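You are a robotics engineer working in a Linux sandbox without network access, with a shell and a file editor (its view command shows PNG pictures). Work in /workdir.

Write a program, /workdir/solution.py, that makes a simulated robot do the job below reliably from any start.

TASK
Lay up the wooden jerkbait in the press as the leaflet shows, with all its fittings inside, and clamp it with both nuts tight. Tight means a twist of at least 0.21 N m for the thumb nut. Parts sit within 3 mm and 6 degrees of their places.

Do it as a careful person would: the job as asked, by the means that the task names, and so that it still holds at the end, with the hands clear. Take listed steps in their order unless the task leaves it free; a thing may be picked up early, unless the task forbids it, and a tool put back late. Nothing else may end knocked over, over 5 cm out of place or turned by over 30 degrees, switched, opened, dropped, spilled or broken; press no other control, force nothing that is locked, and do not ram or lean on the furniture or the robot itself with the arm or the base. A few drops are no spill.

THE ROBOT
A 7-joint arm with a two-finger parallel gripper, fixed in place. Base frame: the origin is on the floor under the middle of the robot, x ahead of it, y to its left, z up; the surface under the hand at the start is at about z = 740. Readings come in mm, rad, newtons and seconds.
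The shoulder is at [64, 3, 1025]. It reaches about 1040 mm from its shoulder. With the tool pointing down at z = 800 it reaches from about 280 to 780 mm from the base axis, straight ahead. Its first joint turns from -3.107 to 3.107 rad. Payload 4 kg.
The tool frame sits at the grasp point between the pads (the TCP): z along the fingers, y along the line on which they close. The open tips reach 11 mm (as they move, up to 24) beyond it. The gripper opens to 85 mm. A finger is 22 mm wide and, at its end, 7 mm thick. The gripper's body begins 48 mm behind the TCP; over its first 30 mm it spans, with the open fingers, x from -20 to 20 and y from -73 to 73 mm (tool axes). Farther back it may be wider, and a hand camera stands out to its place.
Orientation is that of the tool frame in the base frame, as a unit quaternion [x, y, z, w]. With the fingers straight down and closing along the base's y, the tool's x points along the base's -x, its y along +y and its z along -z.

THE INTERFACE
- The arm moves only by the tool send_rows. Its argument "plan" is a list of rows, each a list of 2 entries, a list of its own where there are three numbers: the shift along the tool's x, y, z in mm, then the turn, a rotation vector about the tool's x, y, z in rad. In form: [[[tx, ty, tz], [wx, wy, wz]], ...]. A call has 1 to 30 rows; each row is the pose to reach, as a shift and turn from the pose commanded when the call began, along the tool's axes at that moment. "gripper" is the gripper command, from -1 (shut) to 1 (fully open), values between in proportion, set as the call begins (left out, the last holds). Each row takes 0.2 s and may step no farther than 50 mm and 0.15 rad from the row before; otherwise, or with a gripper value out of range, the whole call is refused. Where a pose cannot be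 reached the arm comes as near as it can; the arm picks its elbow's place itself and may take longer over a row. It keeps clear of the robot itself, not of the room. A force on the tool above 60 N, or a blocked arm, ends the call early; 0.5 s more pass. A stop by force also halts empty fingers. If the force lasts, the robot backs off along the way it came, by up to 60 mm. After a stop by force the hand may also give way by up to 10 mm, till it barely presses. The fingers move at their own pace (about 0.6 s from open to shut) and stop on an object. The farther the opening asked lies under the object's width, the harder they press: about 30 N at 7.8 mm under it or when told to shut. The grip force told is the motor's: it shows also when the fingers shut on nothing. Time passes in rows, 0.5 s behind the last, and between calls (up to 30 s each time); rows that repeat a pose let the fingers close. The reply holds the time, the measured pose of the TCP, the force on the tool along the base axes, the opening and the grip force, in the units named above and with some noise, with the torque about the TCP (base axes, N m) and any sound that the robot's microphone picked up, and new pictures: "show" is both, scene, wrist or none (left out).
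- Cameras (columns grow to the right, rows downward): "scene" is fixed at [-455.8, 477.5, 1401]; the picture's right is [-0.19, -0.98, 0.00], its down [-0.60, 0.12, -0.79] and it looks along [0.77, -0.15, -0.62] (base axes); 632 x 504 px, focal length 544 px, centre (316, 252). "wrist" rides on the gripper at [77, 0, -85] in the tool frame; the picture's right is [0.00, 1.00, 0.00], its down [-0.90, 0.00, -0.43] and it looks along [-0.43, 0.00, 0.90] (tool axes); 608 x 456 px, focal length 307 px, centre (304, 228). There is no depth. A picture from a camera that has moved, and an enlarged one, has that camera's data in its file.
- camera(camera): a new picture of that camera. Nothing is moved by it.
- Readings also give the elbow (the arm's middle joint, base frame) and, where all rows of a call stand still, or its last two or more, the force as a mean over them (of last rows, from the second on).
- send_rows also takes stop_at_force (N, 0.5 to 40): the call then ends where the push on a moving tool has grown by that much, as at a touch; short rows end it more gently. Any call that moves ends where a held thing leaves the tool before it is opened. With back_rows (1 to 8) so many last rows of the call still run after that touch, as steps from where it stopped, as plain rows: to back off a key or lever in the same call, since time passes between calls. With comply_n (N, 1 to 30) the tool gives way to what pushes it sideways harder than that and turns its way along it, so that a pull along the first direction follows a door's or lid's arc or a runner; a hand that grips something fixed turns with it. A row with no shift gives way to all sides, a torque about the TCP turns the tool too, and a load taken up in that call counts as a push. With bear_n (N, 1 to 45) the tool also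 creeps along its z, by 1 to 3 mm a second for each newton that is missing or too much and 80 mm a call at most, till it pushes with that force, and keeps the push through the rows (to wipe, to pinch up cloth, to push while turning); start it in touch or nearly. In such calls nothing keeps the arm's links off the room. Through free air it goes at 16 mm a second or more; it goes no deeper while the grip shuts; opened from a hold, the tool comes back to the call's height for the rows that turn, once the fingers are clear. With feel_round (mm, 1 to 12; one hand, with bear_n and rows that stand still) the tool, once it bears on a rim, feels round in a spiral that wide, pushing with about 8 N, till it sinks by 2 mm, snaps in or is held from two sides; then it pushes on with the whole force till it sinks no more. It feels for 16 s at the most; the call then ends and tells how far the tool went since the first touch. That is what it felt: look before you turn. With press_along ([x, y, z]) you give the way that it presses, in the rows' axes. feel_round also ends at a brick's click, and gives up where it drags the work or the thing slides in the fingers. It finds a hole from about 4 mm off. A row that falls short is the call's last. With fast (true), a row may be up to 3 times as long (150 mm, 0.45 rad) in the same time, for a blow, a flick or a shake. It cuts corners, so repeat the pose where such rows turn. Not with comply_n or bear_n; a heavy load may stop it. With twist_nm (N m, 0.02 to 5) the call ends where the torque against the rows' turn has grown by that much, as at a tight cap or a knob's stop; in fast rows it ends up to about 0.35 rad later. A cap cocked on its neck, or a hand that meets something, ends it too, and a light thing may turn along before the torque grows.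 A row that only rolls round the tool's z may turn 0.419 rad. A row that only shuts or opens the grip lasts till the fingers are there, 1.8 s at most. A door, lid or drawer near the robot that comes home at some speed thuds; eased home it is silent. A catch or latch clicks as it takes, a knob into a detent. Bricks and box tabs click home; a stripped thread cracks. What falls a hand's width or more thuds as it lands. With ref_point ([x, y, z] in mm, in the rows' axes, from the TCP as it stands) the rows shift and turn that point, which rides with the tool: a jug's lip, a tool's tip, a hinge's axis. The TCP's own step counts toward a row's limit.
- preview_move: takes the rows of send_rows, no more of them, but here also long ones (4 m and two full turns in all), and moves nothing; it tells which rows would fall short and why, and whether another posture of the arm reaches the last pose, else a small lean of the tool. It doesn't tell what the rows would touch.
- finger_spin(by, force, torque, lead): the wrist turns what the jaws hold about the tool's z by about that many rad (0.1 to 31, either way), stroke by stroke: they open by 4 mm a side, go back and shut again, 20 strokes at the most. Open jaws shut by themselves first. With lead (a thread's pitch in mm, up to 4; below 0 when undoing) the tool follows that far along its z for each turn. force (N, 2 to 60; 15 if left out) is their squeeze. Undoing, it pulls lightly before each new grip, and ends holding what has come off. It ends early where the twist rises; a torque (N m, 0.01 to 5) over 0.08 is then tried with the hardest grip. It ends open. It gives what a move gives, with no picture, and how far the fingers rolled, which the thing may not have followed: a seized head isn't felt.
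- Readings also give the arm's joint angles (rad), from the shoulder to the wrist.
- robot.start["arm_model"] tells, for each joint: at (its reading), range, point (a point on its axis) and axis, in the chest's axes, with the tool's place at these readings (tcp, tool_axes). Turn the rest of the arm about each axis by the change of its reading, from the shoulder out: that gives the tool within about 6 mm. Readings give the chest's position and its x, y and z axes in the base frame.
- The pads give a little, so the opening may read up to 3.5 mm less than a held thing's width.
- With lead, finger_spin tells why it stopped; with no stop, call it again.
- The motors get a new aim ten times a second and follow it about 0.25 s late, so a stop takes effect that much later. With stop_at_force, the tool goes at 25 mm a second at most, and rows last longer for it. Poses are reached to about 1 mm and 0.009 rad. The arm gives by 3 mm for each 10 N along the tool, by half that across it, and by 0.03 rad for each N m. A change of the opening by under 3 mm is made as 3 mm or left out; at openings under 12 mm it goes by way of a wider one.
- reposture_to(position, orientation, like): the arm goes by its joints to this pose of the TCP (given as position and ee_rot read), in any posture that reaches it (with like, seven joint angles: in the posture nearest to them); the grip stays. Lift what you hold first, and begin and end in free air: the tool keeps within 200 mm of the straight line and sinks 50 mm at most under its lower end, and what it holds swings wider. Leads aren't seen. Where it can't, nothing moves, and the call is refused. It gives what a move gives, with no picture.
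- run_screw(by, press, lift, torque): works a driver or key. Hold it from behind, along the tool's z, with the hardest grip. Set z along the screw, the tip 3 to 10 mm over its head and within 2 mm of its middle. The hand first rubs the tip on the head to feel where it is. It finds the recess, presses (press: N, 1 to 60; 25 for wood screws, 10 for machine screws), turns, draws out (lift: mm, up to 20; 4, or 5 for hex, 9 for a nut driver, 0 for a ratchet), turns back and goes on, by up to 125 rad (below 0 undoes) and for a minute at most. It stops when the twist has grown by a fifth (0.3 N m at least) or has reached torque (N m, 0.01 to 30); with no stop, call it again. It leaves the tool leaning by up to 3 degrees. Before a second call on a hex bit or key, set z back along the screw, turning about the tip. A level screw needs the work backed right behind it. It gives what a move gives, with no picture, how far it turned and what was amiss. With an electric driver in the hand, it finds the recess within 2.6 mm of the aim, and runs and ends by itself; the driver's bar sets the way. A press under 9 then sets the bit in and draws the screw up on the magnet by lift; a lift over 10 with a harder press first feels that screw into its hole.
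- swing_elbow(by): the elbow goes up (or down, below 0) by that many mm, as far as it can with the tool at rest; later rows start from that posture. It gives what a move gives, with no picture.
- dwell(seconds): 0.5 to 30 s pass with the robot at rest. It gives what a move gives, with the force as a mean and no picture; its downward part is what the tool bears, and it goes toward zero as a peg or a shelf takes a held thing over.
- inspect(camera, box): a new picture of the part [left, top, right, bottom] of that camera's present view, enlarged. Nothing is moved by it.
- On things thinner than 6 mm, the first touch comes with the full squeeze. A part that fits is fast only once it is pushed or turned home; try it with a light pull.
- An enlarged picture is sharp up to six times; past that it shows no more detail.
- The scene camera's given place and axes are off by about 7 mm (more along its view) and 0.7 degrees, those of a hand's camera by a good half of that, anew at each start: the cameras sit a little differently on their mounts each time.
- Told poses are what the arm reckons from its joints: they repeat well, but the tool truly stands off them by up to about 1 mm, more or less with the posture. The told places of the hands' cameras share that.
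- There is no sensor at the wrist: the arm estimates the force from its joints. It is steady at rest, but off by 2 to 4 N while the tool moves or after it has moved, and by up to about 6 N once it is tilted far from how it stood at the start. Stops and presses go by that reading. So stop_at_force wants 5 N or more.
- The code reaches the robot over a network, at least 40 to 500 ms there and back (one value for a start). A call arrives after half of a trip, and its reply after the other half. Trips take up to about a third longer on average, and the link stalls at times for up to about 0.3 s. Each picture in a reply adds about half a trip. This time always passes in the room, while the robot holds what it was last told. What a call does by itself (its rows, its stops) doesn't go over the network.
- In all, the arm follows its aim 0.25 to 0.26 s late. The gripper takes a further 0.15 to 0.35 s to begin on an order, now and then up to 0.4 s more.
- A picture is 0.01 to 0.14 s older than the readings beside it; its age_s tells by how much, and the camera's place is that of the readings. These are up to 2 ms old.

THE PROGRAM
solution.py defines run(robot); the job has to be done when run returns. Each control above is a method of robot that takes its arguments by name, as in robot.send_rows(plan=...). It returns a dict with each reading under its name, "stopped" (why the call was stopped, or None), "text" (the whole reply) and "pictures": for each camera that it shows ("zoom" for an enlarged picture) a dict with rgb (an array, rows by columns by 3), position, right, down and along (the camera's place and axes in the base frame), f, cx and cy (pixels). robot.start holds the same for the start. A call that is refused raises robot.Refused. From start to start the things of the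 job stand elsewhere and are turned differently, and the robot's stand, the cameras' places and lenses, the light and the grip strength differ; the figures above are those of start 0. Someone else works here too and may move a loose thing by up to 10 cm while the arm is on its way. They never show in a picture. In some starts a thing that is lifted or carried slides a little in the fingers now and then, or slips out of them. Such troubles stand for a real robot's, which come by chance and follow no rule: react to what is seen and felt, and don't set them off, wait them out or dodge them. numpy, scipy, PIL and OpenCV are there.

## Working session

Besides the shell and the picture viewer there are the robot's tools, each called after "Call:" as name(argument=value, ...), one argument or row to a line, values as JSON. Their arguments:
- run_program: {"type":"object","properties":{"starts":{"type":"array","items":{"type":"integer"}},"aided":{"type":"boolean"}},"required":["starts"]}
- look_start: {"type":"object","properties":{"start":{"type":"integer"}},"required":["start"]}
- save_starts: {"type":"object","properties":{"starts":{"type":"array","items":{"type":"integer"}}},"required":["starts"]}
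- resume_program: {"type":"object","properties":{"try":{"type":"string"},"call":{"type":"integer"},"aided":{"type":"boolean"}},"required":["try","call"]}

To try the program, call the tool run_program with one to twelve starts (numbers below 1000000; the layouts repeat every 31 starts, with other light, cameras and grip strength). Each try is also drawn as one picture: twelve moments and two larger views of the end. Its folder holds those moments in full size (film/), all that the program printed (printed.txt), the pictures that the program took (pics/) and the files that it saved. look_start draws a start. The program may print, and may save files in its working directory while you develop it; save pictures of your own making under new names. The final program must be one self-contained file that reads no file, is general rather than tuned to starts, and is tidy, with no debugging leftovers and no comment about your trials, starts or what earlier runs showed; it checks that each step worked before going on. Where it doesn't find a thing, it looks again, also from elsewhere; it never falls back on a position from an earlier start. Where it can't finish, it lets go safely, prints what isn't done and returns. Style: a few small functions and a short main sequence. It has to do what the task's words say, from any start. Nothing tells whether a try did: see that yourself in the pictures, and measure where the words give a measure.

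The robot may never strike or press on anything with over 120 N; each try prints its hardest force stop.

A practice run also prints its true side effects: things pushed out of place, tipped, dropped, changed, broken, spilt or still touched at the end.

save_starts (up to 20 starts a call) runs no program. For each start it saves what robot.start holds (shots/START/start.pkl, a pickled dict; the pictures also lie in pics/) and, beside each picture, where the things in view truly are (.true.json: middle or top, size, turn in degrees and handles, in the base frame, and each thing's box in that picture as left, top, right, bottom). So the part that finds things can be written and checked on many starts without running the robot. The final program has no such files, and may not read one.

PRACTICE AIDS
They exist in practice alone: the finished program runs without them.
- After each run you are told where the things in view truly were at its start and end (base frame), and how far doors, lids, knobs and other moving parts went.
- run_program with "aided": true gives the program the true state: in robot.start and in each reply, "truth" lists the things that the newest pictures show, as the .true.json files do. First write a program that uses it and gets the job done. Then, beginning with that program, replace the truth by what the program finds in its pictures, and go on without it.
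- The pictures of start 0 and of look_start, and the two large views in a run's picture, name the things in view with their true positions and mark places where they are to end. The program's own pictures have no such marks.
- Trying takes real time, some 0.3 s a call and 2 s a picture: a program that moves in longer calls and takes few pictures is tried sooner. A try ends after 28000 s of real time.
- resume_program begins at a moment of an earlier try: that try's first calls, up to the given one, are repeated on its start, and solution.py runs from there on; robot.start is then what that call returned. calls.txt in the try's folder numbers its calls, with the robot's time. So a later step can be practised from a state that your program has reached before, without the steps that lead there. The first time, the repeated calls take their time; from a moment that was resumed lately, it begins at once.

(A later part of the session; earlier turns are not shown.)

```bash
cd /workdir && cat src/e_parts.py
```

```text
# ---------------------------------------------------------------- the parts

def turns(count, span=2 * np.pi):
    return np.arange(count) * span / count


class Part:
    """A thing on the table: its shape, how it may rest, how to hold it and where it belongs."""

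    symmetric = False                           # about its own z axis
    cell = 2.0                                  # the grain of the search for it
    least = 0.45                                # the least score that counts as seeing it
    slack = (8, 8, 5, 0.05, 0.08, 0.1)          # how far a guess of its pose may be off
    slide = (2, 0.3, 2, 0.005, 0.002, 0.005)    # how far it may be off between the fingers
    tint = None                                 # log of red over green
    release = -0.5                              # how far above its seat the hand brings it
    bite = 1.5                                  # how far past its core the finger tips have to get

    def __init__(self, name, edges, heights, width=0.0, holds=(), floor=0.0, host=None, seat=at(), entry=0.0, deck=0.0):
        self.name, self.edges, self.points = name, edges, edges[:, :3]
        self.rests = [(at(z=TABLE + z), turns(180)) for z in heights]
        self.width = width                      # between the fingers
        self.holds = self.core = holds          # points to aim the fingers at
        self.floor = floor                      # how low on it the finger tips may go
        self.host, self.seat = host, seat
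        self.entry = entry                      # how far above its seat it starts to go in
        self.deck = deck                        # how low on the host the finger tips may go
        self.landmarks = host and host.edges    # the host's edges that guide it in
        self.showing = edges                    # its own edges that tell whether it is in
        self.pose, self.last_seen, self.placed = None, None, False
        self.misses, self.bad_grasps = [], []

    def lose(self, near):
        self.pose, self.last_seen = None, near

    def doubt(self):
        self.misses.append(self.pose[:3, 3])
        self.lose(self.pose[:3, 3])

    def equal_poses(self):
        return [self.pose]

    def seats(self):
        return [self.seat]

    def squeezed(self, grasp):
        return grasp

    def span(self, grasp):
        """Its width between the fingers."""
        return self.width

    def opening(self, grasp):
        return self.span(grasp) + 12

    def handicap(self, grasp):
        """What speaks against this grasp itself."""
        return 0.01 * norm(grasp[:2, 3] - self.holds[0][:2])

    def approaches(self, T):
        """Turns of the tool against the part, which lies at T."""
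        return [at(yaw=yaw) @ DOWN @ pitched(a) for yaw in (0, np.pi) for a in np.arange(-0.3, 0.8, 0.15)]

    def grasp(self, T, hold, turn):
        """The tool pose in the part's frame that is as deep as the floor allows."""
        grasp = at(*hold) @ turn @ at(z=-tip_depth(self.width))
        return grasp @ at(z=(self.floor - lowest_finger(grasp, self.width)) / grasp[2, 2])

    def grasps(self, T):
        """The tool poses in the part's frame that have it well between the pads."""
        for hold, turn in itertools.product(self.holds, self.approaches(T)):
            grasp = self.grasp(T, hold, turn)
            if (T @ grasp)[2, 2] < -0.4 and apply(inv(grasp), hold)[2] < tip_depth(self.width) - 0.5:
                yield grasp

    def between_pads(self, grasp):
        x, _, z = apply(inv(grasp), self.core).T
        return any((abs(x) < 10.5) & (z < tip_depth(self.span(grasp)) - self.bite))

    def tool_at(self, seat, grasp, height=None):
        """The tool pose with the part at this height over its seat, by default where it is let go."""
        if height is None:
            height = max(self.deck + 0.5 - lowest_finger(seat @ grasp, self.width), self.release)
        return self.host.pose @ at(z=height) @ seat @ grasp

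    def nearest_seat(self):
        return min((self.host.pose @ seat for seat in self.seats()), key=lambda T: norm(T - self.pose))

    def offset(self):
        """How far its farthest point is from where it belongs."""
        T = inv(self.host.pose) @ self.pose
        points = [(0, 0, -10), (0, 0, 10)] if self.symmetric else self.points
        return min(norm(apply(T, points) - apply(seat, points), axis=1).max() for seat in self.seats())

    def sits(self):
        return self.offset() < max(2.5, self.entry / 5)


class Harness(Part):
    slide = (2, 0.3, 0.7, 0.1, 0.002, 0.005)
    bite = -1.5

    def squeezed(self, grasp):
        """The squeeze rolls the wire until it lies square to the pads."""
        return rolled(-np.arctan(grasp[2, 1] / grasp[1, 1])) @ grasp

    def approaches(self, T):
        on_stands = abs(T[2, 3] - TABLE - 22) < 4 and not self.bad_grasps
        return [at(yaw=yaw) @ DOWN @ rolled(a) @ pitched(b) for yaw in (0, np.pi)
                for a in np.arange(-0.6, 0.61, 0.1) for b in ((0, 0.15) if on_stands else (-0.4, 0.4))]

    def grasp(self, T, hold, turn):
        """Where the wire lies flat, only the corners of the pads get down beside it."""
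        x, depth = (8.5 * np.sign(turn[2, 0]), 1.7) if abs(turn[2, 0]) > 0.25 else (0, -self.floor)
        return at(*hold) @ turn @ at(x, 0, depth - tip_depth(self.width))


class Bar(Part):
    def seats(self):
        return [self.seat, self.seat @ at(yaw=np.pi)]

    def handicap(self, grasp):
        """With neither hole in the camera's view, a slide along the bar would go unseen."""
        holes = apply(inv(grasp @ MOUNT), [(x, 0, 16) for x in STUDS])
        return 0.01 * abs(grasp[0, 3]) + 3 * (not any(-0.72 * z < y < 0 for _, y, z in holes))


class Round(Part):
    """A part that is the same all round, and may have fallen over."""

    symmetric, cell = True, 1.0
    slack = (4, 4, 4, 0.15, 0.15, 0.001)
    slide = (0.7, 0.3, 1.5, 0.005, 0.08, 0.001)

    def seats(self):
        return [self.seat @ at(yaw=yaw) for yaw in turns(24)]

    def opening(self, grasp):
        return self.span(grasp) + (9 if tilt(self.pose) < 0.25 else 6)

    def approaches(self, T):
        if T[2, 2] > 0.97:
            return [at(yaw=yaw) @ DOWN @ pitched(a) for yaw in turns(24) for a in (0, 0.12, 0.25, 0.4)]
        uphill = np.arctan2(T[2, 1], T[2, 0])
        return [at(yaw=uphill + yaw) @ DOWN @ pitched(a) for yaw in (0, np.pi) for a in np.arange(-0.8, 1.25, 0.1)]

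    def grasp(self, T, hold, turn):
        """A part that has fallen is taken with the fingers' corners, just above what it lies on."""
        if T[2, 2] > 0.97:
            return super().grasp(T, hold, turn)
        grasp = at(*hold) @ turn @ at(-3 * turn[2, 0], 0, 8 - tip_depth(self.width))
        ground = apply(T, self.points)[:, 2].min() - 0.3
        return grasp @ at(z=-max((self.points[:, 2].min() + 2.5 - lowest_finger(grasp, self.width)) / -grasp[2, 2],
                                 (ground - lowest_finger(T @ grasp, self.width)) / max(-(T @ grasp)[2, 2], 0.1), 0))


class Peg(Round):
    def __init__(self, name, r, tint, host, hole):
        super().__init__(name, peg_edges(r), (), 2 * r, [(0, 0, 5)], 0, host, at(*hole[:2], 2), 8)
        self.tint, self.showing = tint, self.edges[self.points[:, 2] > 0]
        self.core = [(0, 0, z) for z in range(-6, 7)]
        self.rests = ([(at(z=TABLE + z + 10), [0]) for z in (0, 9, 15, 26)]
                      + [(at(z=TABLE + z + r) @ pitched(np.pi / 2), turns(12, np.pi)) for z in (0, 9, 18, 32)]
                      + [(at(z=TABLE + z + 9) @ pitched(0.9), turns(16)) for z in (0, 9)])

    def equal_poses(self):
        return [self.pose, self.pose @ DOWN]

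    def span(self, grasp):
        return 20.0 if abs(grasp[2, 1]) > 0.7 else self.width

    def grasps(self, T):
        """One that has rolled against something can still be taken by its ends."""
        yield from super().grasps(T)
        r, heading = self.width / 2, np.arctan2(T[1, 2], T[0, 2])
        for yaw, x in itertools.product((-np.pi / 2, np.pi / 2), (r - 12.5, 12.5 - r)) if abs(T[2, 2]) < 0.2 else ():
            yield inv(T) @ at(*T[:3, 3], heading + yaw) @ DOWN @ at(x, 0, r - 0.7 - tip_depth(20))


class Nut(Round):
    release = 7.0

    def __init__(self, name, host, x):
        super().__init__(name, NUT_EDGES, (), 30.6, [(0, 0, 11)], 4.5, host, at(x, 0, 33), 8, 33)
        self.landmarks = PLATE_EDGES
        self.rests = ([(at(z=TABLE + z), [0]) for z in (0, 9, 15, 68)]
                      + [(at(z=TABLE + z + 14) @ pitched(a) @ at(z=-9), turns(16)) for z in (0, 9) for a in (0.5, 1, 1.57)])

    def on_stud(self):
        T = inv(self.host.pose @ self.seat) @ self.pose
        return norm(T[:2, 3]) < 4 and T[2, 3] < self.entry + 5 and T[2, 2] > 0.98


def bill_of_parts():
    """The press, and the parts in the order of the leaflet."""
    press = Part("press", PRESS_EDGES, [32])
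    press.least = 0.3
    grooved = Part("grooved half", GROOVED_EDGES, [22], 53.6, [(x, 0, -3) for x in (-10, -25, 0)], -9.5, press, at(), 6, -11)
    harness = Harness("wire harness", HARNESS_EDGES, [22, 6], 2, [(x, 0, 0) for x in (2, -46, 50)], -3.5, grooved, at(z=-2), 4, 0.6)
    harness.showing = EYELET_EDGES
    pegs = [Peg(name, hole[2] - gap, tint, grooved, hole) for (name, gap, tint), hole in zip(
        [("medium weight", 0.4, 0.08), ("large weight", 0.4, 0.08), ("small weight", 0.4, 0.1),
         ("rattle", 0.4, 1.2), ("head dowel", 0.3, 0.52), ("tail dowel", 0.3, 0.52)], HOLES)]
    plain = Part("plain half", PLAIN_EDGES, [6], 53.6, [(x, 0, 9) for x in (-5, 3, -22)], 2.5, grooved, at(), 12)
    bar = Bar("clamp bar", BAR_EDGES, [12], 28, [(x, 0, 11) for x in (62, -62, 75, -75, 45, -45)], 3, press, at(z=17), 24, 17)
    bar.landmarks = FRAME_EDGES
    nuts = [Nut(f"{end} nut", press, x) for end, x in zip(("head", "tail"), STUDS)]
    return press, [grooved, harness, *pegs, plain, bar, *nuts]


def likeness(part, views, T, tolerance):
    """How much the pictures look like this part at this pose, by its edges and its colour."""
    score = support(views, part.edges, T, tolerance)
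    if part.tint is not None and score > 0.25:
        colours = [colour for colour in (view.colour(apply(T, part.points / 2)) for view in views) if colour is not None]
        errors = [abs(np.log(red / green) - part.tint) for red, green, _ in colours or [(1, 1, 1)]]
        score -= max(np.quantile(errors, 0.3) - 0.1 - 0.15 * part.tint, 0)
    return score


def levelled(T):
    return pose(T[:3, 3], turn_of(pose(turn=np.cross(T[:3, 2], UP)) @ T))


def refine(part, views, guess, edges, slack=None):
    """The best score and pose near the guess; the part lies level unless the pictures say otherwise."""
    slack = np.array(slack or part.slack)
    fits = [(0.0, fit(views, edges, guess, slack, coarse)) for coarse in (1.0, 2.5 * part.cell)]
    fits += [(0.04, fit(views, edges, levelled(T), slack * (1, 1, 1, 0.02, 0.02, 1), 1.0)) for _, T in fits if T[2, 2] > 0.99]
    scored = [(support(views, edges, T), bonus, T) for bonus, T in fits]
    score, _, T = max(scored, key=lambda entry: entry[0] + entry[1])
    return score, T


def sightings(part, area, vacant, effort):
    """Fitted poses of the part at vacant places of the area, each with its score."""
    guesses = [(T, [view for view in area.views if view.shows(apply(T, part.points[::7]))])
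               for rest, yaws in part.rests for T in area.candidates(part.edges, rest, yaws, 20 * effort) if vacant(part, T)]
    guesses.sort(key=lambda guess: -likeness(part, guess[1], guess[0], part.cell))
    tried = []
    for T, views in guesses:
        if len(tried) < (12 if part.symmetric else 6) * effort and sum(norm(T[:2, 3] - p) < 8 for p in tried) < 2 + effort:
            tried.append(T[:2, 3])
            T = fit(views, part.edges, T, part.slack, 2 * part.cell)
            score = likeness(part, views, T, 0.25 * part.cell) * (1 if len(views) > 1 else 0.7)
            yield score - 0.1 * min(sum(norm(T[:2, 3] - miss[:2]) < 8 for miss in part.misses), 3), T, part


def regauge(part, view, tool, grasp):
    """The grasp as this view shows it; it takes clear evidence to believe that the part has slid or swung."""
    spin = at(yaw=np.arctan2(grasp[1, 1], grasp[0, 1]) - np.pi / 2) if part.symmetric else at()
    pinch = at(z=tip_depth(part.width) - 6)
    rest, wide = inv(grasp @ pinch) @ spin, np.array(part.slide) + (6, 0, 3, 0, 0, 0)
    options = ([(0.15, at(), part.slide)] + [(0.07, at(x, 0, z), wide) for x in (-5, 5) for z in (0, 4)]
               + [(0.0, pitched(a), wide + (0, 0, 0, 0, 0.15, 0)) for a in (-0.4, -0.2, 0, 0.2, 0.4)])
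    fits = [(bonus, fit([view], part.edges, tool @ pinch @ change @ rest, slack, 2.0)) for bonus, change, slack in options]
    bonus, T = max(fits, key=lambda pair: pair[0] + support([view], part.edges, pair[1]))
    log("  in hand", bonus, round(support([view], part.edges, T), 2), "moved", (inv(tool) @ T)[:3, 3] - inv(grasp)[:3, 3], turn_of(inv(tool) @ T @ inv(spin) @ grasp) * 1000)
    return spin @ inv(T) @ tool


def clearance(tool, width, obstacles):
    """How far the hand stays from the nearest of these points."""
    points = apply(inv(tool), obstacles[norm(obstacles - tool[:3, 3], axis=1) < 330])
    points[:, 1] = abs(points[:, 1])
    boxes = hand_boxes(width)
    boxes[:2, 0, 1] = 0
    outside = np.maximum(boxes[:, :1] - points, points - boxes[:, 1:])
    return (norm(np.maximum(outside, 0), axis=2) + np.minimum(outside.max(2), 0)).min(initial=99)


def lowest_finger(tool, width):
    """The height of the lowest corner of the finger tips."""
    return apply(tool, [(x, y, tip_depth(width)) for x in (-11, 11) for y in (-width / 2 - 5, width / 2 + 5)])[:, 2].min()


def lowest_body(tool):
    return min(apply(tool, corners(box) * (1, side, 1))[:, 2].min() for box in hand_boxes(40)[3:] for side in (1, -1))


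def awkwardness(tool, width, obstacles):
    """What speaks against working at this tool pose; infinite if it can't be done."""
    if not (reachable(tool) and reachable(at(z=25) @ tool)) or lowest_body(tool) < TABLE + 22:
        return np.inf
    gap, heading = clearance(tool, width, obstacles), abs(to_polar(tool)[3])
    if gap < 0.3:
        return np.inf
    stretch = max(norm(wrist_of(tool)) - 700, 0) + norm(within_reach(above(tool)) - above(tool))
    return 3 * tilt(tool) + 2 * tilt(tool) ** 2 + 0.1 * heading + 2 * max(heading - 2.2, 0) + 6 / (gap + 1) + stretch / 40
```

```bash
cd /workdir && cat src/b_shapes.py src/c_vision.py
```

```text
# ---------------------------------------------------------------- the parts' shapes
# Edges are rows of: point, direction, the normals of the two faces that meet
# there, and whether it is a crease (else it shows only as a silhouette).

def edge_rows(start, end, normal_a, normal_b, crease):
    columns = np.broadcast_arrays((start + end) / 2, unit(end - start), normal_a, normal_b)
    return np.column_stack([*columns, np.full(len(start), float(crease))])


def polygon(corners, step=5.0, closed=True):
    corners = np.array(corners, float)
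    pairs = zip(corners, np.roll(corners, -1, 0) if closed else corners[1:])
    points = [np.linspace(a, b, max(1, round(norm(b - a) / step)), endpoint=False) for a, b in pairs]
    return np.vstack(points + [corners[:1] if closed else corners[-1:]])


def circle(r, x=0.0, y=0.0, count=24):
    angles = np.linspace(0, 2 * np.pi, count + 1)
    return (x, y) + r / np.cos(np.pi / count) ** 0.8 * np.c_[np.cos(angles), np.sin(angles)]


def rectangle(length, width, step=6.0):
    return polygon(np.array([(-1, -1), (1, -1), (1, 1), (-1, 1)]) * (length / 2, width / 2), step)


def fish(xs, widths, grow=0.0):
    """A lure outline, head towards -x."""
    x = np.linspace(xs[0], xs[-1], 41)
    w = PchipInterpolator(xs, widths)(x) + grow
    x[[0, -1]] += (-grow, grow)
    return np.vstack([np.c_[x, -w], [(x[-1], 0)], np.c_[x, w][::-1], [(x[0], 0), (x[0], -w[0])]])


def raised(outline, z):
    return np.c_[outline, np.full(len(outline), float(z))]


def marks(outline, z, facing=UP):
    """A line on a flat face."""
    ring = raised(outline, z)
    return edge_rows(ring[:-1], ring[1:], facing, facing, True)


def loft(*levels, upright=0, skip=()):
    """The edges of a convex body through (outline, z) levels, from the bottom up."""
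    rings = [raised(*level) for level in levels]
    bands = [unit(np.cross(np.diff(a, axis=0), b[1:] + b[:-1] - a[1:] - a[:-1])) for a, b in zip(rings, rings[1:])]
    faces = [-UP] + bands + [UP]
    rows = [edge_rows(ring[:-1], ring[1:], faces[i], faces[i + 1], True)
            for i, ring in enumerate(rings) if i not in skip]
    for a, b, band in zip(rings, rings[1:], bands):
        if upright and b[0, 2] - a[0, 2] > 3:
            cuts = [a[:-1] + (b - a)[:-1] * t for t in np.linspace(0.05, 0.95, upright + 1)]
            rows += [edge_rows(c, d, np.roll(band, 1, 0), band, False) for c, d in zip(cuts, cuts[1:])]
    return np.vstack(rows)


def rod(*levels, x=0.0, y=0.0, **options):
    return loft(*[(circle(r, x, y), z) for r, z in levels], **options)


def peg_edges(r):
    return rod((r - 1.2, -10), (r, -8.8), (r, 8.8), (r - 1.2, 10), upright=10)


LURE_X = [-100, -91, -82, -72, -60, -45, -20, 0, 10, 20, 30, 60, 75, 90, 100]
LURE_W = [4.6, 12.2, 16.9, 20.4, 23.4, 26, 26.9, 26.75, 26.3, 25.2, 23.6, 18, 14.3, 10, 6.9]
FLANK_X = [-96, -88, -82, -72, -60, -45, -20, 0, 10, 20, 30, 60, 75, 90, 96]
FLANK_W = [3.4, 9.5, 12.6, 16.3, 19.3, 21.9, 22.6, 22.7, 22.3, 21.2, 19.6, 13.9, 10.2, 5.9, 4.1]
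OUTLINE, FLANK = fish(LURE_X, LURE_W), fish(FLANK_X, FLANK_W)
HOLES = [(-46, -12.5, 6.2), (-12, -13.5, 7.4), (13, -12.5, 5.1), (-8, 13.5, 6.2), (-52, 12, 4.3), (40, 11, 4.3)]
DROPS = [(-29, -26.5), (34, -23)]
STUDS = (-135.0, 135.0)

PLATE_EDGES = np.vstack([marks(rectangle(310, 90, 10), -17), marks(rectangle(230, 72), -11)]
                        + [rod((4, 33), (4, 40), (3, 41), x=x, upright=6, skip=[0, 1]) for x in STUDS])
FRAME_EDGES = np.vstack([PLATE_EDGES] + [rod((8, -17), (8, 17), x=x, upright=6, skip=[0]) for x in STUDS])
PRESS_EDGES = np.vstack([FRAME_EDGES, marks(fish(LURE_X, LURE_W, 0.8), -11)])
GROOVED_EDGES = np.vstack(
    [marks(OUTLINE, 0)] + [marks(circle(r, x, y), 0) for x, y, r in HOLES]
    + [marks(polygon([(-97, y), (97, y)], 8, False), 0) for y in (-2, 2)]
    + [marks(polygon([(x + dx, -3), (x + dx, y)], 5, False), 0) for x, y in DROPS for dx in (-2, 2)])
PLAIN_EDGES = np.vstack(
    [loft((OUTLINE, 0), (OUTLINE, 11), (FLANK, 17)), marks(circle(5, -75, 3.4), 17), marks(circle(1.8, -75, 3.4, 12), 17)])
EYELET_EDGES = np.vstack([marks(circle(r, x, y, 12), 0.8) for r in (3.6, 5.6)
                          for x, y in [(-107.6, 0), (107.6, 0)] + [(x, -34.6) for x, _ in DROPS]])
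HARNESS_EDGES = np.vstack(
    [EYELET_EDGES] + [marks(polygon([(-102, side), (102, side)], 5, False), 0.8) for side in (-1, 1)]
    + [marks(polygon([(x + side, -2), (x + side, -29)], 4, False), 0.8) for x, _ in DROPS for side in (-1, 1)])
BAR_EDGES = np.vstack(
    [loft((rectangle(300, 28), 0), (rectangle(300, 28), 16))] + [marks(circle(5.25, x), 16) for x in STUDS])
NUT_EDGES = np.vstack(
    [rod((15.3, 5), (15.3, 15.7), (14, 17), upright=4), marks(circle(5.1), 17), marks(circle(8.5), 0, -UP)])
LEAFLET_FOOT = marks(polygon([(-210, 0), (210, 0)], 6, False), 0)
LEAFLET_EDGES = np.vstack([LEAFLET_FOOT] + [edge_rows(side[:-1], side[1:], UP, UP, True) for side in
                                            [np.linspace((x, 0, 0), (x, 141, 265), 40) for x in (-210, 210)]])
LEAFLET_SHEET = np.vstack([np.linspace((x, 0, 0), (x, 141, 265), 20) for x in range(-210, 211, 15)])


# ---------------------------------------------------------------- seeing

MOUNT = pose((77, 0, -85)) @ pitched(-np.radians(25.45)) @ at(yaw=np.pi / 2)


def tip_depth(width):
    """How far the finger tips reach beyond the TCP at this opening."""
    return np.sqrt(57.15 ** 2 - (width / 2 - 5.83) ** 2) - 33.1


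def hand_boxes(width):
    """The hand as boxes (low corner, high corner) in the tool frame, on the side of +y."""
    y, tip = width / 2, tip_depth(width)
    return np.array([[(-11, y, tip - 12), (11, y + 6.6, tip)],
                     [(-11, y, tip - 38), (11, y + 13, tip - 12)],
                     [(-19, max(y - 4, 0), tip - 54), (19, y + 19, tip - 41)],
                     [(-19, max(y - 16, 0), -48), (19, y + 35, tip - 52)],
                     [(-20, 0, -78), (20, 73, -48)],
                     [(-48, 0, -310), (48, 48, -78)],
                     [(45, 0, -120), (102, 48, -72)]])


def corners(box):
    return np.array(list(itertools.product(*box.T)))


def edge_field(image, blur=0.7):
    """Colour gradients as complex numbers with the angle doubled, and their noise level."""
    smooth = cv2.GaussianBlur(np.sqrt(image.astype(np.float32) + 4), (0, 0), blur)
    gradient = cv2.Sobel(smooth, -1, 1, 0) + 1j * cv2.Sobel(smooth, -1, 0, 1)
    field = (gradient.astype(np.complex64) ** 2).sum(2)
    return field, max(6 * float(np.median(abs(field[::3, ::3]))), 0.1)


def blurred(field, sigma):
    return cv2.GaussianBlur(field.real, (0, 0), sigma) + 1j * cv2.GaussianBlur(field.imag, (0, 0), sigma)


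def sample(image, uv):
    """Bilinear look-up at pixel places given as complex numbers."""
    uv = np.atleast_2d(uv)
    return cv2.remap(image, uv.real.astype(np.float32), uv.imag.astype(np.float32), cv2.INTER_LINEAR)


class View:
    """One picture with its camera pose, its edges and the part of it that nothing hides."""

    def __init__(self, picture, camera):
        self.rgb, self.f = picture["rgb"], picture["f"]
        self.centre = complex(picture["cx"] - 0.5, picture["cy"] - 0.5)
        self.camera, self.inverse = camera, inv(camera)
        field, self.noise = edge_field(self.rgb)
        self.field = np.dstack([field.real, field.imag])
        self.free = np.zeros(field.shape, np.uint8)
        self.free[2:-2, 2:-2] = 1

    def project(self, points):
        p = apply(self.inverse, points)
        return self.centre + self.f * (p[..., 0] + 1j * p[..., 1]) / np.maximum(p[..., 2], 10)

    def hull(self, points):
        uv = self.project(points)
        return cv2.convexHull(np.c_[uv.real, uv.imag].round().astype(np.int32))

    def hide(self, points):
        outline = self.hull(points)
        cv2.fillConvexPoly(self.free, outline, 0)
        cv2.polylines(self.free, [outline], True, 0, 5)

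    def contour(self, edges, T):
        """The edge points that show: place in the part, pixel, normal, and its change with the place."""
        to_camera = self.inverse @ T
        sight = inv(to_camera)[:3, 3] - edges[:, :3]
        front_a, front_b = (sight * edges[:, 6:9]).sum(1) > 0, (sight * edges[:, 9:12]).sum(1) > 0
        edges = edges[np.where(edges[:, 12] > 0, front_a | front_b, front_a ^ front_b)]
        uv = self.project(apply(T, edges[:, :3]))
        shown = sample(self.free, uv)[0] > 0 if len(uv) else []
        edges, uv = edges[shown], uv[shown]
        normal = 1j * (self.project(apply(T, edges[:, :3] + 0.1 * edges[:, 3:6])) - uv)
        normal /= abs(normal) + 1e-12
        ray = (uv - self.centre) / self.f
        slope = np.c_[normal.real, normal.imag, -(normal * ray.conj()).real]
        slope *= self.f / np.maximum(apply(to_camera, edges[:, :3])[:, 2:], 10)
        return edges[:, :3], uv, normal, slope @ to_camera[:3, :3]

    def nearest_edges(self, uv, normal, sigma):
        """For each point, how far along its normal a matching edge lies, and how sure that is."""
        steps = np.arange(-np.ceil(2.5 * sigma) - 1, np.ceil(2.5 * sigma) + 1.5, 0.5 if sigma < 3 else 1.0)
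        line = uv[:, None] + normal[:, None] * steps
        field = sample(self.field, line).view(np.complex64)[..., 0]
        power = np.maximum(2 * (field * normal[:, None].conj() ** 2).real - abs(field), 0) * sample(self.free, line)
        height = np.sqrt(power)
        before, here, after = height[:, :-2], height[:, 1:-1], height[:, 2:]
        peak = (here > before) & (here >= after)
        shift = 0.5 * (before - after) / np.minimum(before - 2 * here + after, -1e-9)
        offset = steps[1:-1] + np.where(peak, shift, 0) * (steps[1] - steps[0])
        weight = peak * here ** 2 / (here ** 2 + self.noise) * np.exp(-0.5 * (offset / sigma) ** 2)
        pull = weight * here ** 0.5
        return (pull * offset).sum(1) / (pull.sum(1) + 1e-9), weight.max(1)

    def shows(self, points):
        return sample(self.free, self.project(points)).any()

    def colour(self, points):
        """The median colour within the outline of these points."""
        mask = cv2.fillConvexPoly(np.zeros_like(self.free), self.hull(points), 1) & self.free
        return np.median(self.rgb[mask > 0], axis=0) + 3.0 if mask.sum() > 8 else None


def matches(views, edges, T, tolerance):
    """Per view: the model's visible points, their slopes, normals, edge offsets, weights and the tolerance in px."""
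    for view in views:
        points, uv, normal, slope = view.contour(getattr(view, "edges", edges), T)
        if len(points) >= 4:
            sigma = np.hypot(tolerance * np.median(norm(slope, axis=1)), 0.6)
            yield (points, slope, normal, *view.nearest_edges(uv, normal, sigma), sigma)


def support(views, edges, T, tolerance=0.3):
    """How well the pictures bear out the model (0 to 1); edges of every direction have to be there."""
    found, total = np.zeros((2, 3))
    for _, _, normal, _, weight, _ in matches(views, edges, T, tolerance):
        sector = (abs(np.angle(normal ** 2 * (normal ** 2).sum().conj())) * 0.95).astype(int)
        found += np.bincount(sector, weight, 3)
        total += np.bincount(sector, minlength=3)
    if not total.any():
        return 0.0
    return np.exp(np.average(np.log(found / (total + 5) + 0.05), weights=np.sqrt(total))) - 0.05


def fit(views, edges, guess, slack, coarse=3.0, fine=0.25):
    """Move the model onto the pictures' edges; slack is how far each of its six freedoms may be off."""
    prior = np.diag(1 / np.array(slack, float) ** 2)
    T, moved = guess, np.zeros(6)
    for tolerance in np.geomspace(coarse, fine, 7).repeat(2):
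        stiffness, pull = prior.copy(), -prior @ moved
        for points, slope, _, offset, weight, sigma in matches(views, edges, T, tolerance):
            rows = np.c_[slope, np.cross(points, slope)]
            weighted = rows.T * weight / (3 * sigma ** 2)
            stiffness += weighted @ rows
            pull += weighted @ offset
        step = np.linalg.solve(stiffness, pull)
        T, moved = T @ pose(step[:3], step[3:]), moved + step
    return T


def plan_view(views, centre, size, cell, z):
    """The edges of all views, laid on the level plane at height z."""
    steps = (np.arange(size) - size // 2) * cell
    grid = np.dstack([*np.meshgrid(centre[0] + steps, centre[1] + steps), np.full((size, size), z)])
    total, count = np.zeros((size, size), np.complex64), np.zeros((size, size), np.float32)
    for view in views:
        x, y, w, h = 8 * np.array(cv2.boundingRect(sample(view.free, view.project(grid[::8, ::8]))))
        if w and h:
            patch = np.s_[max(y - 8, 0):y + h, max(x - 8, 0):x + w]
            uv = view.project(grid[patch])
            seen = cv2.erode(sample(view.free, uv), np.ones((3, 3), np.uint8))
            pixels = cell * view.f / (view.camera[2, 3] - z)
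            field, _ = edge_field(sample(cv2.GaussianBlur(view.rgb, (0, 0), 0.4 * pixels), uv), 0.5)
            total[patch] += seen * field / (cv2.GaussianBlur(abs(field), (0, 0), 1.5) + 2 * view.noise)
            count[patch] += seen
    return blurred(total / (count + 0.5), 0.8)


class Area:
    """A square piece of the table as some views show it, to be searched for parts."""

    def __init__(self, views, centre, reach, cell):
        self.views, self.centre, self.cell = views, centre[:2], cell
        self.size, self.spectra = fft.next_fast_len(int(2 * reach / cell)), {}

    def match(self, z, places, normals):
        kernel = np.zeros_like(self.spectra[z])
        np.add.at(kernel, (places.imag.round().astype(int), places.real.round().astype(int)), normals ** 2 / len(places))
        return np.maximum(fft.ifft2(self.spectra[z] * fft.fft2(kernel).conj()).real, 0)

    def candidates(self, edges, rest, yaws, count):
        """The poses at which the plan of a part that rests like this matches best."""
        points, facing = apply(rest, edges[:, :3]), edges[:, 6:12].reshape(-1, 2, 3) @ rest[2, :3] > 1e-3
        shown = np.where(edges[:, 12] > 0, facing.any(1), facing[:, 0] ^ facing[:, 1])
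        z = 4 * round(np.median(points[shown, 2]) / 4)
        if z not in self.spectra:
            self.spectra[z] = fft.fft2(plan_view(self.views, self.centre, self.size, self.cell, z))
        place = (points[shown] @ (1, 1j, 0)) / self.cell
        normal = 1j * (edges[shown, 3:6] @ rest[:3, :3].T @ (1, 1j, 0))
        lengthwise = (normal ** 2 * (normal ** 2).sum().conj()).real > 0.7 * abs((normal ** 2).sum())
        best, best_yaw = np.zeros((2, self.size, self.size), np.float32)
        for yaw in yaws:
            turn = np.exp(1j * yaw)
            score = np.prod([self.match(z, place[group] * turn, normal[group] * turn)
                             for group in (lengthwise, ~lengthwise) if group.any()], axis=0)
            best_yaw[score > best] = yaw
            best = np.maximum(best, score)
        rows, columns = np.nonzero((best > 0) & (best == cv2.dilate(best, np.ones((7, 7), np.uint8))))
        places = self.centre + (np.c_[columns, rows] - self.size // 2) * self.cell
        return [at(*places[k], 0, best_yaw[rows[k], columns[k]]) @ rest
                for k in np.argsort(-best[rows, columns])[:count]]


def finger_edges(width):
    """The edges of both finger pads that the wrist camera sees."""
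    y, tip = width / 2 + 0.08, tip_depth(width)
    lines = [((11, y + 6.55, tip - 12), (11, y + 6.55, tip - 6)), ((11, y + 1.54, tip - 35), (11, y + 1.54, tip - 7)),
             ((11, y + 2.2, tip - 37.56), (11, y + 6.2, tip - 37.56)), ((-11, y, tip - 25), (-11, y, tip - 7)),
             ((10.23, y + 1, tip - 2.34), (10.23, y + 6, tip - 2.34)), ((6, y, tip), (-6, y, tip))]
    runs = [np.linspace(a, b, 11) * (1, side, 1) for a, b in lines for side in (-1, 1)]
    return np.vstack([edge_rows(run[:-1], run[1:], -UP, -UP, True) for run in runs])
```

```bash
cd /workdir && cat src/d_arm.py src/z_main.py dev/recorder.py dev/res.sh dev/dv.py dev/summ.sh
```

```text
# ---------------------------------------------------------------- the arm

HOVER = 75.0
UPPER_ARM, FOREARM = 420.8, 314.3
SPAN = (270.0, 727.0)   # from the shoulder to the wrist
BEND = 1.98             # of the wrist, at most


def wrist_of(T):
    return T[:3, 3] - 309.5 * T[:3, 2] - SHOULDER


def wrist_bend(T):
    """The angle between the forearm and the tool when the elbow is up."""
    wrist = wrist_of(T)
    span = norm(wrist)
    out = (UPPER_ARM ** 2 - FOREARM ** 2 + span ** 2) / (2 * span)
    elbow = out * unit(wrist) + np.sqrt(UPPER_ARM ** 2 - out ** 2) * unit(UP - unit(wrist) * wrist[2] / span)
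    return np.arccos(np.clip(unit(wrist - elbow) @ T[:3, 2], -1, 1))


def reachable(T):
    """Whether the arm gets to this tool pose with some room in its joints."""
    return SPAN[0] < norm(wrist_of(T)) < SPAN[1] and abs(to_polar(T)[3]) < 2.85 and wrist_bend(T) < BEND


def within_reach(T):
    """The pose shifted level until the arm spans it and the wrist bends far enough."""
    wrist = wrist_of(T)
    level = np.sqrt(np.clip(norm(wrist), *SPAN) ** 2 - wrist[2] ** 2)
    T = at(*(level * unit(wrist[:2]) - wrist[:2])) @ T
    for _ in range(10 * (wrist_bend(T) > BEND)):
        T = at(*(80 * min(BEND - wrist_bend(T), 0) * unit(wrist[:2]))) @ T
    return T


def path(start, goal, step=45.0):
    """Poses from start to goal on an arc round the robot, turning the way that the wrist allows."""
    a, b = to_polar(start), to_polar(goal)
    b[0] = a[0] + wrap(b[0] - a[0])
    count = int(abs(b[3] - a[3])) + 1
    while count < 300:
        poses = np.array([within_reach(from_polar(*p)) for p in np.linspace(a, b, count + 1)])
        steps = inv(poses[:-1]) @ poses[1:]
        longest = max(max(norm(T[:3, 3]) / step, norm(turn_of(T)) / 0.135) for T in steps)
        if longest <= 1:
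            return list(poses[1:])
        count = max(int(count * longest), count + 1)
    raise Trouble("I find no way for the arm")


def above(tool, x=0.0, y=0.0):
    """The pose from which the tool looks at its target and sets off for it."""
    return at(z=HOVER * (1 + tool[2, 2])) @ tool @ at(x, y, -HOVER)


class Arm:
    """Moves the tool and takes pictures; keeps track of the pose last commanded."""

    SCATTER = np.diag([0.3, 0.3, 0.3, 0.003, 0.003, 0.003]) ** 2

    def __init__(self, robot):
        self.robot, self.mount = robot, MOUNT
        self.lens = robot.start["pictures"]["wrist"]
        self.read(robot.start)
        self.forget_aim()

    def read(self, reply):
        self.reply, self.width = reply, max(reply["grip_width"], 0.0)
        self.tool = pose(reply["position"], Rotation.from_quat(reply["ee_rot"]).as_rotvec())

    def forget_aim(self):
        self.aim, self.doubt = self.tool.copy(), 100 * self.SCATTER

    def update_aim(self, aim, in_free_air):
        """The tool lands scattered round the commanded pose: a Kalman filter finds that pose again."""
        carry = np.eye(6)
        carry[:3, 3:] = np.cross(np.eye(3), aim[:3, 3] - self.aim[:3, 3]).T
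        self.aim, self.doubt = aim, carry @ self.doubt @ carry.T + 0.01 * self.SCATTER
        error = np.r_[self.tool[:3, 3] - aim[:3, 3], turn_of(self.tool @ inv(aim))]
        if in_free_air and (norm(error[:3]) > 3 or norm(error[3:]) > 0.03):
            self.forget_aim()
        elif in_free_air:
            gain = self.doubt @ inv(self.doubt + self.SCATTER)
            fix = gain @ error
            self.aim = pose(aim[:3, 3] + fix[:3], turn_of(pose(turn=fix[3:]) @ aim))
            self.doubt -= gain @ self.doubt

    def follow(self, poses, **options):
        """Go through the poses; True if the force or twist limit that was asked for ended the move."""
        for first in range(0, max(len(poses) - 1, 1), 24):
            leg = poses[first:first + 25]
            plan = [[T[:3, 3].tolist(), turn_of(T).tolist()] for T in inv(self.aim) @ leg]
            try:
                self.read(self.robot.send_rows(plan=plan, **options))
            except self.robot.Refused as refusal:
                raise Trouble(f"a move was refused: {refusal}") from None
            stop, miss = self.reply["stopped"], inv(leg[-1]) @ self.tool
            if stop or norm(miss[:3, 3]) > 12 or norm(turn_of(miss)) > 0.1:
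                self.forget_aim()
                if stop and "asked" in stop:
                    return True
                raise Trouble(stop or "the arm fell short")
            self.update_aim(leg[-1], norm(plan[-1][0]) > 3 and not set(options) - {"gripper"})
        return False

    def move(self, *goals, step=45.0, **options):
        poses = [self.aim]
        for goal in goals:
            poses += path(poses[-1], goal, step)
        return self.follow(poses[1:] + poses[-1:], **options)

    def feel_to(self, goal, force, step=1.5):
        """Go gently to the pose; returns how far short of it the tool ends."""
        self.move(goal, step=step, stop_at_force=force)
        short = (goal[:3, 3] - self.tool[:3, 3]) @ unit(goal[:3, 2] - UP)
        log("  feel", self.reply["stopped"] and "stop", "short", round(short, 2), self.reply["force"])
        return short

    def grip(self, width):
        self.follow([self.aim], gripper=float(np.clip(width / 42.5 - 1, -1, 1)))
        return self.width

    def picture(self, box=None):
        if box is None:
            picture = self.robot.camera(camera="wrist")["pictures"]["wrist"]
        else:
            picture = self.robot.inspect(camera="wrist", box=[int(b) for b in box])["pictures"]["zoom"]
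        axes = np.column_stack([picture[name] for name in ("right", "down", "along")])
        self.tool[:3, :3] = Rotation.from_matrix(axes @ MOUNT[:3, :3].T).as_matrix()
        return picture

    def box_round(self, points):
        """The part of the wrist picture that holds these points."""
        p = apply(inv(self.tool @ self.mount), points)
        uv = self.lens["f"] * p[:, :2] / np.maximum(p[:, 2:], 10) + (self.lens["cx"], self.lens["cy"])
        full = np.array(self.lens["rgb"].shape[1::-1])
        size = full * np.clip((np.ptp(uv, axis=0) / full).max(), 0.2, 1)
        low = np.clip((uv.min(0) + uv.max(0) - size) / 2, 0, full - size)
        return np.r_[low, low + size].round()

    def look(self, box=None):
        view = View(self.picture(box), self.tool @ self.mount)
        for block, side in itertools.product(hand_boxes(self.width)[:5], (1, -1)):
            view.hide(apply(self.tool, corners(block) * (1, side, 1)))
        return view

    def look_in_tiles(self):
        height, width = self.lens["rgb"].shape[:2]
        return [self.look((x, y, x + width // 2, y + height // 2)) for x in (0, width // 2) for y in (0, height // 2)]

    def unwind(self):
        """Take up the plain posture: elbow up, tool down, camera outwards."""
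        az, r, z = to_polar(self.tool)[:3]
        for goal in (from_polar(az, 430, max(z, 1020), heading) for heading in (0, 1.0, 2.0)):
            try:
                self.read(self.robot.reposture_to(
                    position=goal[:3, 3].tolist(), orientation=Rotation.from_matrix(goal[:3, :3]).as_quat().tolist(),
                    like=[az, 0.3, 0, 1.5, 0, 1.3, to_polar(goal)[3]]))
                return self.forget_aim()
            except self.robot.Refused:
                pass

    def keep_posture(self):
        """Unwind if the elbow has swung out or the wrist has flipped, which would leave the joints no room."""
        _, _, upper_arm, _, forearm, wrist, _ = self.reply["joint angles"]
        if abs(upper_arm) > 1.0 or abs(forearm) > 1.4 or wrist < 0 or not reachable(self.aim):
            self.unwind()

    def calibrate(self):
        """Find how the wrist camera sits on its mount from where it sees the finger pads."""
        views = []
        for width in (42, 64, 85):
            edges = finger_edges(self.grip(width))
            for side in (-1, 1):
                points = edges[edges[:, 1] * side > 0, :3]
                box = self.box_round(apply(self.tool, np.vstack([points - 6, points + 6])))
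                views.append(View(self.picture(box), MOUNT))
                views[-1].edges = edges
        guesses = sorted((at(*shift) for shift in itertools.product(range(-8, 9, 2), repeat=3)),
                         key=lambda T: -support(views, None, T, 1.0))
        fits = [fit(views, None, T, (5, 5, 5, 0.01, 0.01, 0.01), 1.5, 0.05) for T in guesses[:6]]
        best = max(fits, key=lambda T: support(views, None, T, 0.15))
        self.mount = inv(best) @ MOUNT
        log("calibration", support(views, None, best, 0.15), best[:3, 3], turn_of(best) * 1000)


def run(robot):
    bench = Bench(robot)
    try:
        bench.persist(bench.survey, attempts=2)
        for part in bench.parts:
            bench.persist(bench.install, part)
        bench.persist(bench.tighten, bench.parts[-2], attempts=2)
        print("The jerkbait is laid up and both nuts are tight.")
    except Trouble as trouble:
        left = [part.name for part in bench.parts if not part.placed]
        print(f"Stopped: {trouble}. Not done: {', '.join(left) or 'the last check of the nuts'}.")
    bench.withdraw()


# ---- development recorder
import pickle as _pickle, traceback as _traceback, time as _time
class _Recorder:
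    def __init__(self, robot):
        self._robot, self.Refused, self.start, self._f = robot, robot.Refused, robot.start, open("rec.pkl", "wb")
        self.n = 0
        _pickle.dump(robot.start, self._f)
    def __getattr__(self, name):
        def call(**kw):
            self.n += 1
            try:
                r = getattr(self._robot, name)(**kw)
            except self.Refused as e:
                _pickle.dump((name, kw, str(e)), self._f); self._f.flush(); raise
            c = dict(r); c["pictures"] = {k: {a: b for a, b in p.items() if a != "rgb"} for k, p in (r.get("pictures") or {}).items()}
            _pickle.dump((name, kw, c), self._f); self._f.flush()
            return r
        return call
_run = run
def run(robot):
    global log
    rec = _Recorder(robot); f = open("log.txt", "w")
    def log(*a): print(f"[{rec.n}]", *a, file=f, flush=True)
    np.set_printoptions(suppress=True, precision=2, linewidth=200)
    try: _run(rec)
    except Exception: _traceback.print_exc(limit=-3); _traceback.print_exc(file=f); f.flush()
    print("calls", rec.n, "cpu", round(_time.process_time()))
#!/bin/bash
# res.sh run call count : build a program that goes on from this call
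cd /workdir/dev; [ -f state_$1_$2.pkl ] || python3 state.py $1 $2 >/dev/null
(echo "NAME, COUNT = \"$1_$2\", $3"; cat m_resume.py) > /tmp/m.py; ./build.sh /tmp/m.py
import sys,glob,pickle,time,json,os
sys.path.insert(0,'/workdir/dev')
import numpy as np
np.set_printoptions(suppress=True,precision=2,linewidth=200)
def source(): return ''.join(open(f).read() for f in sorted(glob.glob('/workdir/src/[a-y]_*.py')))
exec(compile(source(),'lure','exec'),globals())
def load(p): return pickle.load(open(p+'.pkl','rb'))
def axes(pic):
    T=np.eye(4); T[:3,:3]=Rotation.from_matrix(np.c_[pic['right'],pic['down'],pic['along']]).as_matrix(); return T
def oldview(d,mount,width=None):
    tool=axes(d['pic'])@inv(MOUNT); tool[:3,3]=d['pos']; v=View(d['pic'],tool@mount)
    if width is not None:
        for b in hand_boxes(width)[:5]:
            for s in (1,-1): v.hide(apply(tool,corners(b)*(1,s,1)))
    return v
def draw(v,items,scale=1,crop=None,mask=False,tol=.4):
    im=(255*(v.rgb/255.)**.75).astype(np.uint8)[...,::-1].copy()
    if mask: im[v.free==0]//=2; im[v.free==0,0]+=60
    o=0
    if crop is not None:
        c=v.project(crop[0]); w=crop[1]*v.f/norm(v.camera[:3,3]-crop[0]); scale=400/w; o=c-w/2*(1+1j)
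        im=cv2.warpAffine(im,np.array([[scale,0,-o.real*scale],[0,scale,-o.imag*scale]]),(400,400),flags=cv2.INTER_CUBIC)
    elif scale!=1: im=cv2.warpAffine(im,np.array([[scale,0,0],[0,scale,0.]]),(int(im.shape[1]*scale),int(im.shape[0]*scale)),flags=cv2.INTER_CUBIC)
    for e,T in items:
        p,uv,n,sl=v.contour(e,T)
        if len(p)<1: continue
        off,w=v.nearest_edges(uv,n,np.hypot(tol*np.median(norm(sl,axis=1)),.6))
        for q,k in zip((uv-o)*scale,w): cv2.circle(im,(int(q.real*8),int(q.imag*8)),8,(0,int(255*k),int(255*(1-k))),-1,cv2.LINE_AA,3)
    return im
def sheet(ims,cols,name='/workdir/dev/t1.png'):
    h=max(i.shape[0] for i in ims); w=max(i.shape[1] for i in ims)
    ims=[cv2.copyMakeBorder(i,0,h-i.shape[0],0,w-i.shape[1],0) for i in ims]
    while len(ims)%cols: ims.append(ims[0]*0)
    cv2.imwrite(name,np.vstack([np.hstack(ims[i:i+cols]) for i in range(0,len(ims),cols)]))
def desc(T): return f"{T[:3,3].round(1)} yaw {np.degrees(np.arctan2(T[1,0],T[0,0])):.2f} tilt {np.degrees(np.arccos(np.clip(T[2,2],-1,1))):.1f}"
def oldcal(s):
    vs=[]
    for n in ['g1_0','g1_1','g-0.5_0']:
        d=load(f'/workdir/runs/012_start{s}/{n}'); v=View(d['pic'],MOUNT); v.edges=finger_edges(d['extra'][0]); vs.append(v)
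    G=[at(*g) for g in itertools.product(np.arange(-6,7,2.),repeat=3)]
    G.sort(key=lambda T:-support(vs,None,T,1.0))
    F=[fit(vs,None,T,(5,5,5,.01,.01,.01),1.5,.05) for T in G[:4]]; S=[support(vs,None,T,.15) for T in F]
    return F,S,vs
def records(run):
    d=f'/workdir/runs/{run}'; f=open(d+'/rec.pkl','rb'); start=pickle.load(f); R=[]
    files=sorted(p for p in glob.glob(d+'/pics/*.png') if not os.path.basename(p).startswith('000_')); 
    files.sort(key=lambda p:int(os.path.basename(p).split('_')[0])); k=0
    while True:
        try: r=pickle.load(f)
        except EOFError: break
        if isinstance(r[2],dict):
            for name in sorted(r[2]['pictures']): r[2]['pictures'][name]['file']=files[k]; k+=1
        R.append(r)
    return start,R
class Replay:
    class Refused(Exception): pass
    class End(BaseException): pass
    def __init__(s,run,stop=None): s.start,s.R=records(run); s.n=0; s.stop=stop or len(s.R)
    def __getattr__(s,name):
        def call(**kw):
            if s.n>=s.stop: raise s.End('end')
            nm,k0,r=s.R[s.n]; s.n+=1
            if nm!=name: raise s.End(f'diverged at {s.n}: {nm} vs {name}')
            if isinstance(r,str): raise s.Refused(r)
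            r=dict(r); r['pictures']={k:dict(p,rgb=cv2.imread(p['file'])[...,::-1].copy()) for k,p in r['pictures'].items()}
            return r
        return call
def truth_of(R):
    out=[]
    for r in R:
        if isinstance(r[2],dict):
            for t in r[2].get('truth') or []:
                if not any(o['name']==t['name'] and norm(np.subtract(o['centre'],t['centre']))<3 for o in out): out.append(t)
    return out
def views_of(run,first=0,last=10**9,mount=None):
    rp=Replay(run); arm=Arm(rp); arm.mount=mount if mount is not None else pickle.load(open(f'/workdir/runs/{run}/mount.pkl','rb')); out=[]
    for i,(nm,kw,r) in enumerate(rp.R[:last]):
        if isinstance(r,str): continue
        if nm in('inspect','camera'):
            if i+1>=first: rp.n=i; out.append(arm.look(kw.get('box'))); out[-1].call=i+1; out[-1].tool=arm.tool.copy(); out[-1].width=arm.width
        elif 'position' in r: arm.read(r)
    return out
def track(run,name,first,last,rel=True):
    f=open(f'/workdir/runs/{run}/rec.pkl','rb'); pickle.load(f); i=0; prev=None
    while i<last:
        try: n,k,r=pickle.load(f)
        except EOFError: break
        i+=1
        if i>=first and isinstance(r,dict) and 'position' in r:
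            T=pose(r['position'],Rotation.from_quat(r['ee_rot']).as_rotvec())
            d=[(t['centre'],t['yaw'],t['tilt'],t['foot_top_z']) for t in r.get('truth') or [] if name in t['name']]
            print(i,T[:3,3],'w',r['grip_width'],'F',r['force'],(r['stopped'] or '')[:45],d if d!=prev else '"'); prev=d
def shots(run,calls,cols=3,size=(608,456)):
    s,R=records(run); ims=[]
    for c in calls:
        r=R[c-1][2]
        if isinstance(r,dict) and r['pictures']:
            im=cv2.resize(cv2.imread(list(r['pictures'].values())[0]['file']),size); cv2.putText(im,str(c),(5,25),0,1,(0,255,0),2); ims.append(im)
    sheet(ims,cols)
def forces(run,first,last,only=None):
    f=open(f'/workdir/runs/{run}/rec.pkl','rb'); pickle.load(f); i=0
    while i<last:
        try: n,k,r=pickle.load(f)
        except EOFError: break
        i+=1
        if i>=first and isinstance(r,dict) and 'position' in r and (only is None or only in k):
            T=pose(r['position'],Rotation.from_quat(r['ee_rot']).as_rotvec())
            print(i,T[:3,3],'h %.2f'%to_polar(T)[3],'w',r['grip_width'],'F',r['force'],'M',r['moment'],(r['stopped'] or '')[:110])
def truths(run,first,last,name):
    f=open(f'/workdir/runs/{run}/rec.pkl','rb'); pickle.load(f); i=0; prev=None
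    while i<last:
        try: n,k,r=pickle.load(f)
        except EOFError: break
        i+=1
        if i>=first and isinstance(r,dict):
            d=[(t['name'][:9],t['centre'],t['yaw'],t['tilt']) for t in r.get('truth') or [] if any(s in t['name'] for s in name.split('|'))]
            if d and d!=prev: print(i,d); prev=d
#!/bin/bash
for d in /workdir/runs/$1_*; do echo "== $(basename $d): $(grep CHECK $d/log.txt | sed -E 's/.*CHECK [a-z ]+ ([0-9.]+) .*/\1/' | tr '\n' ' ')"; grep "TROUBLE\|\] find\|Error" $d/log.txt | cut -c1-130 | sed -E 's/^\[[0-9]+\] (TROUBLE I can.t get at)/\1/' | uniq; done
```

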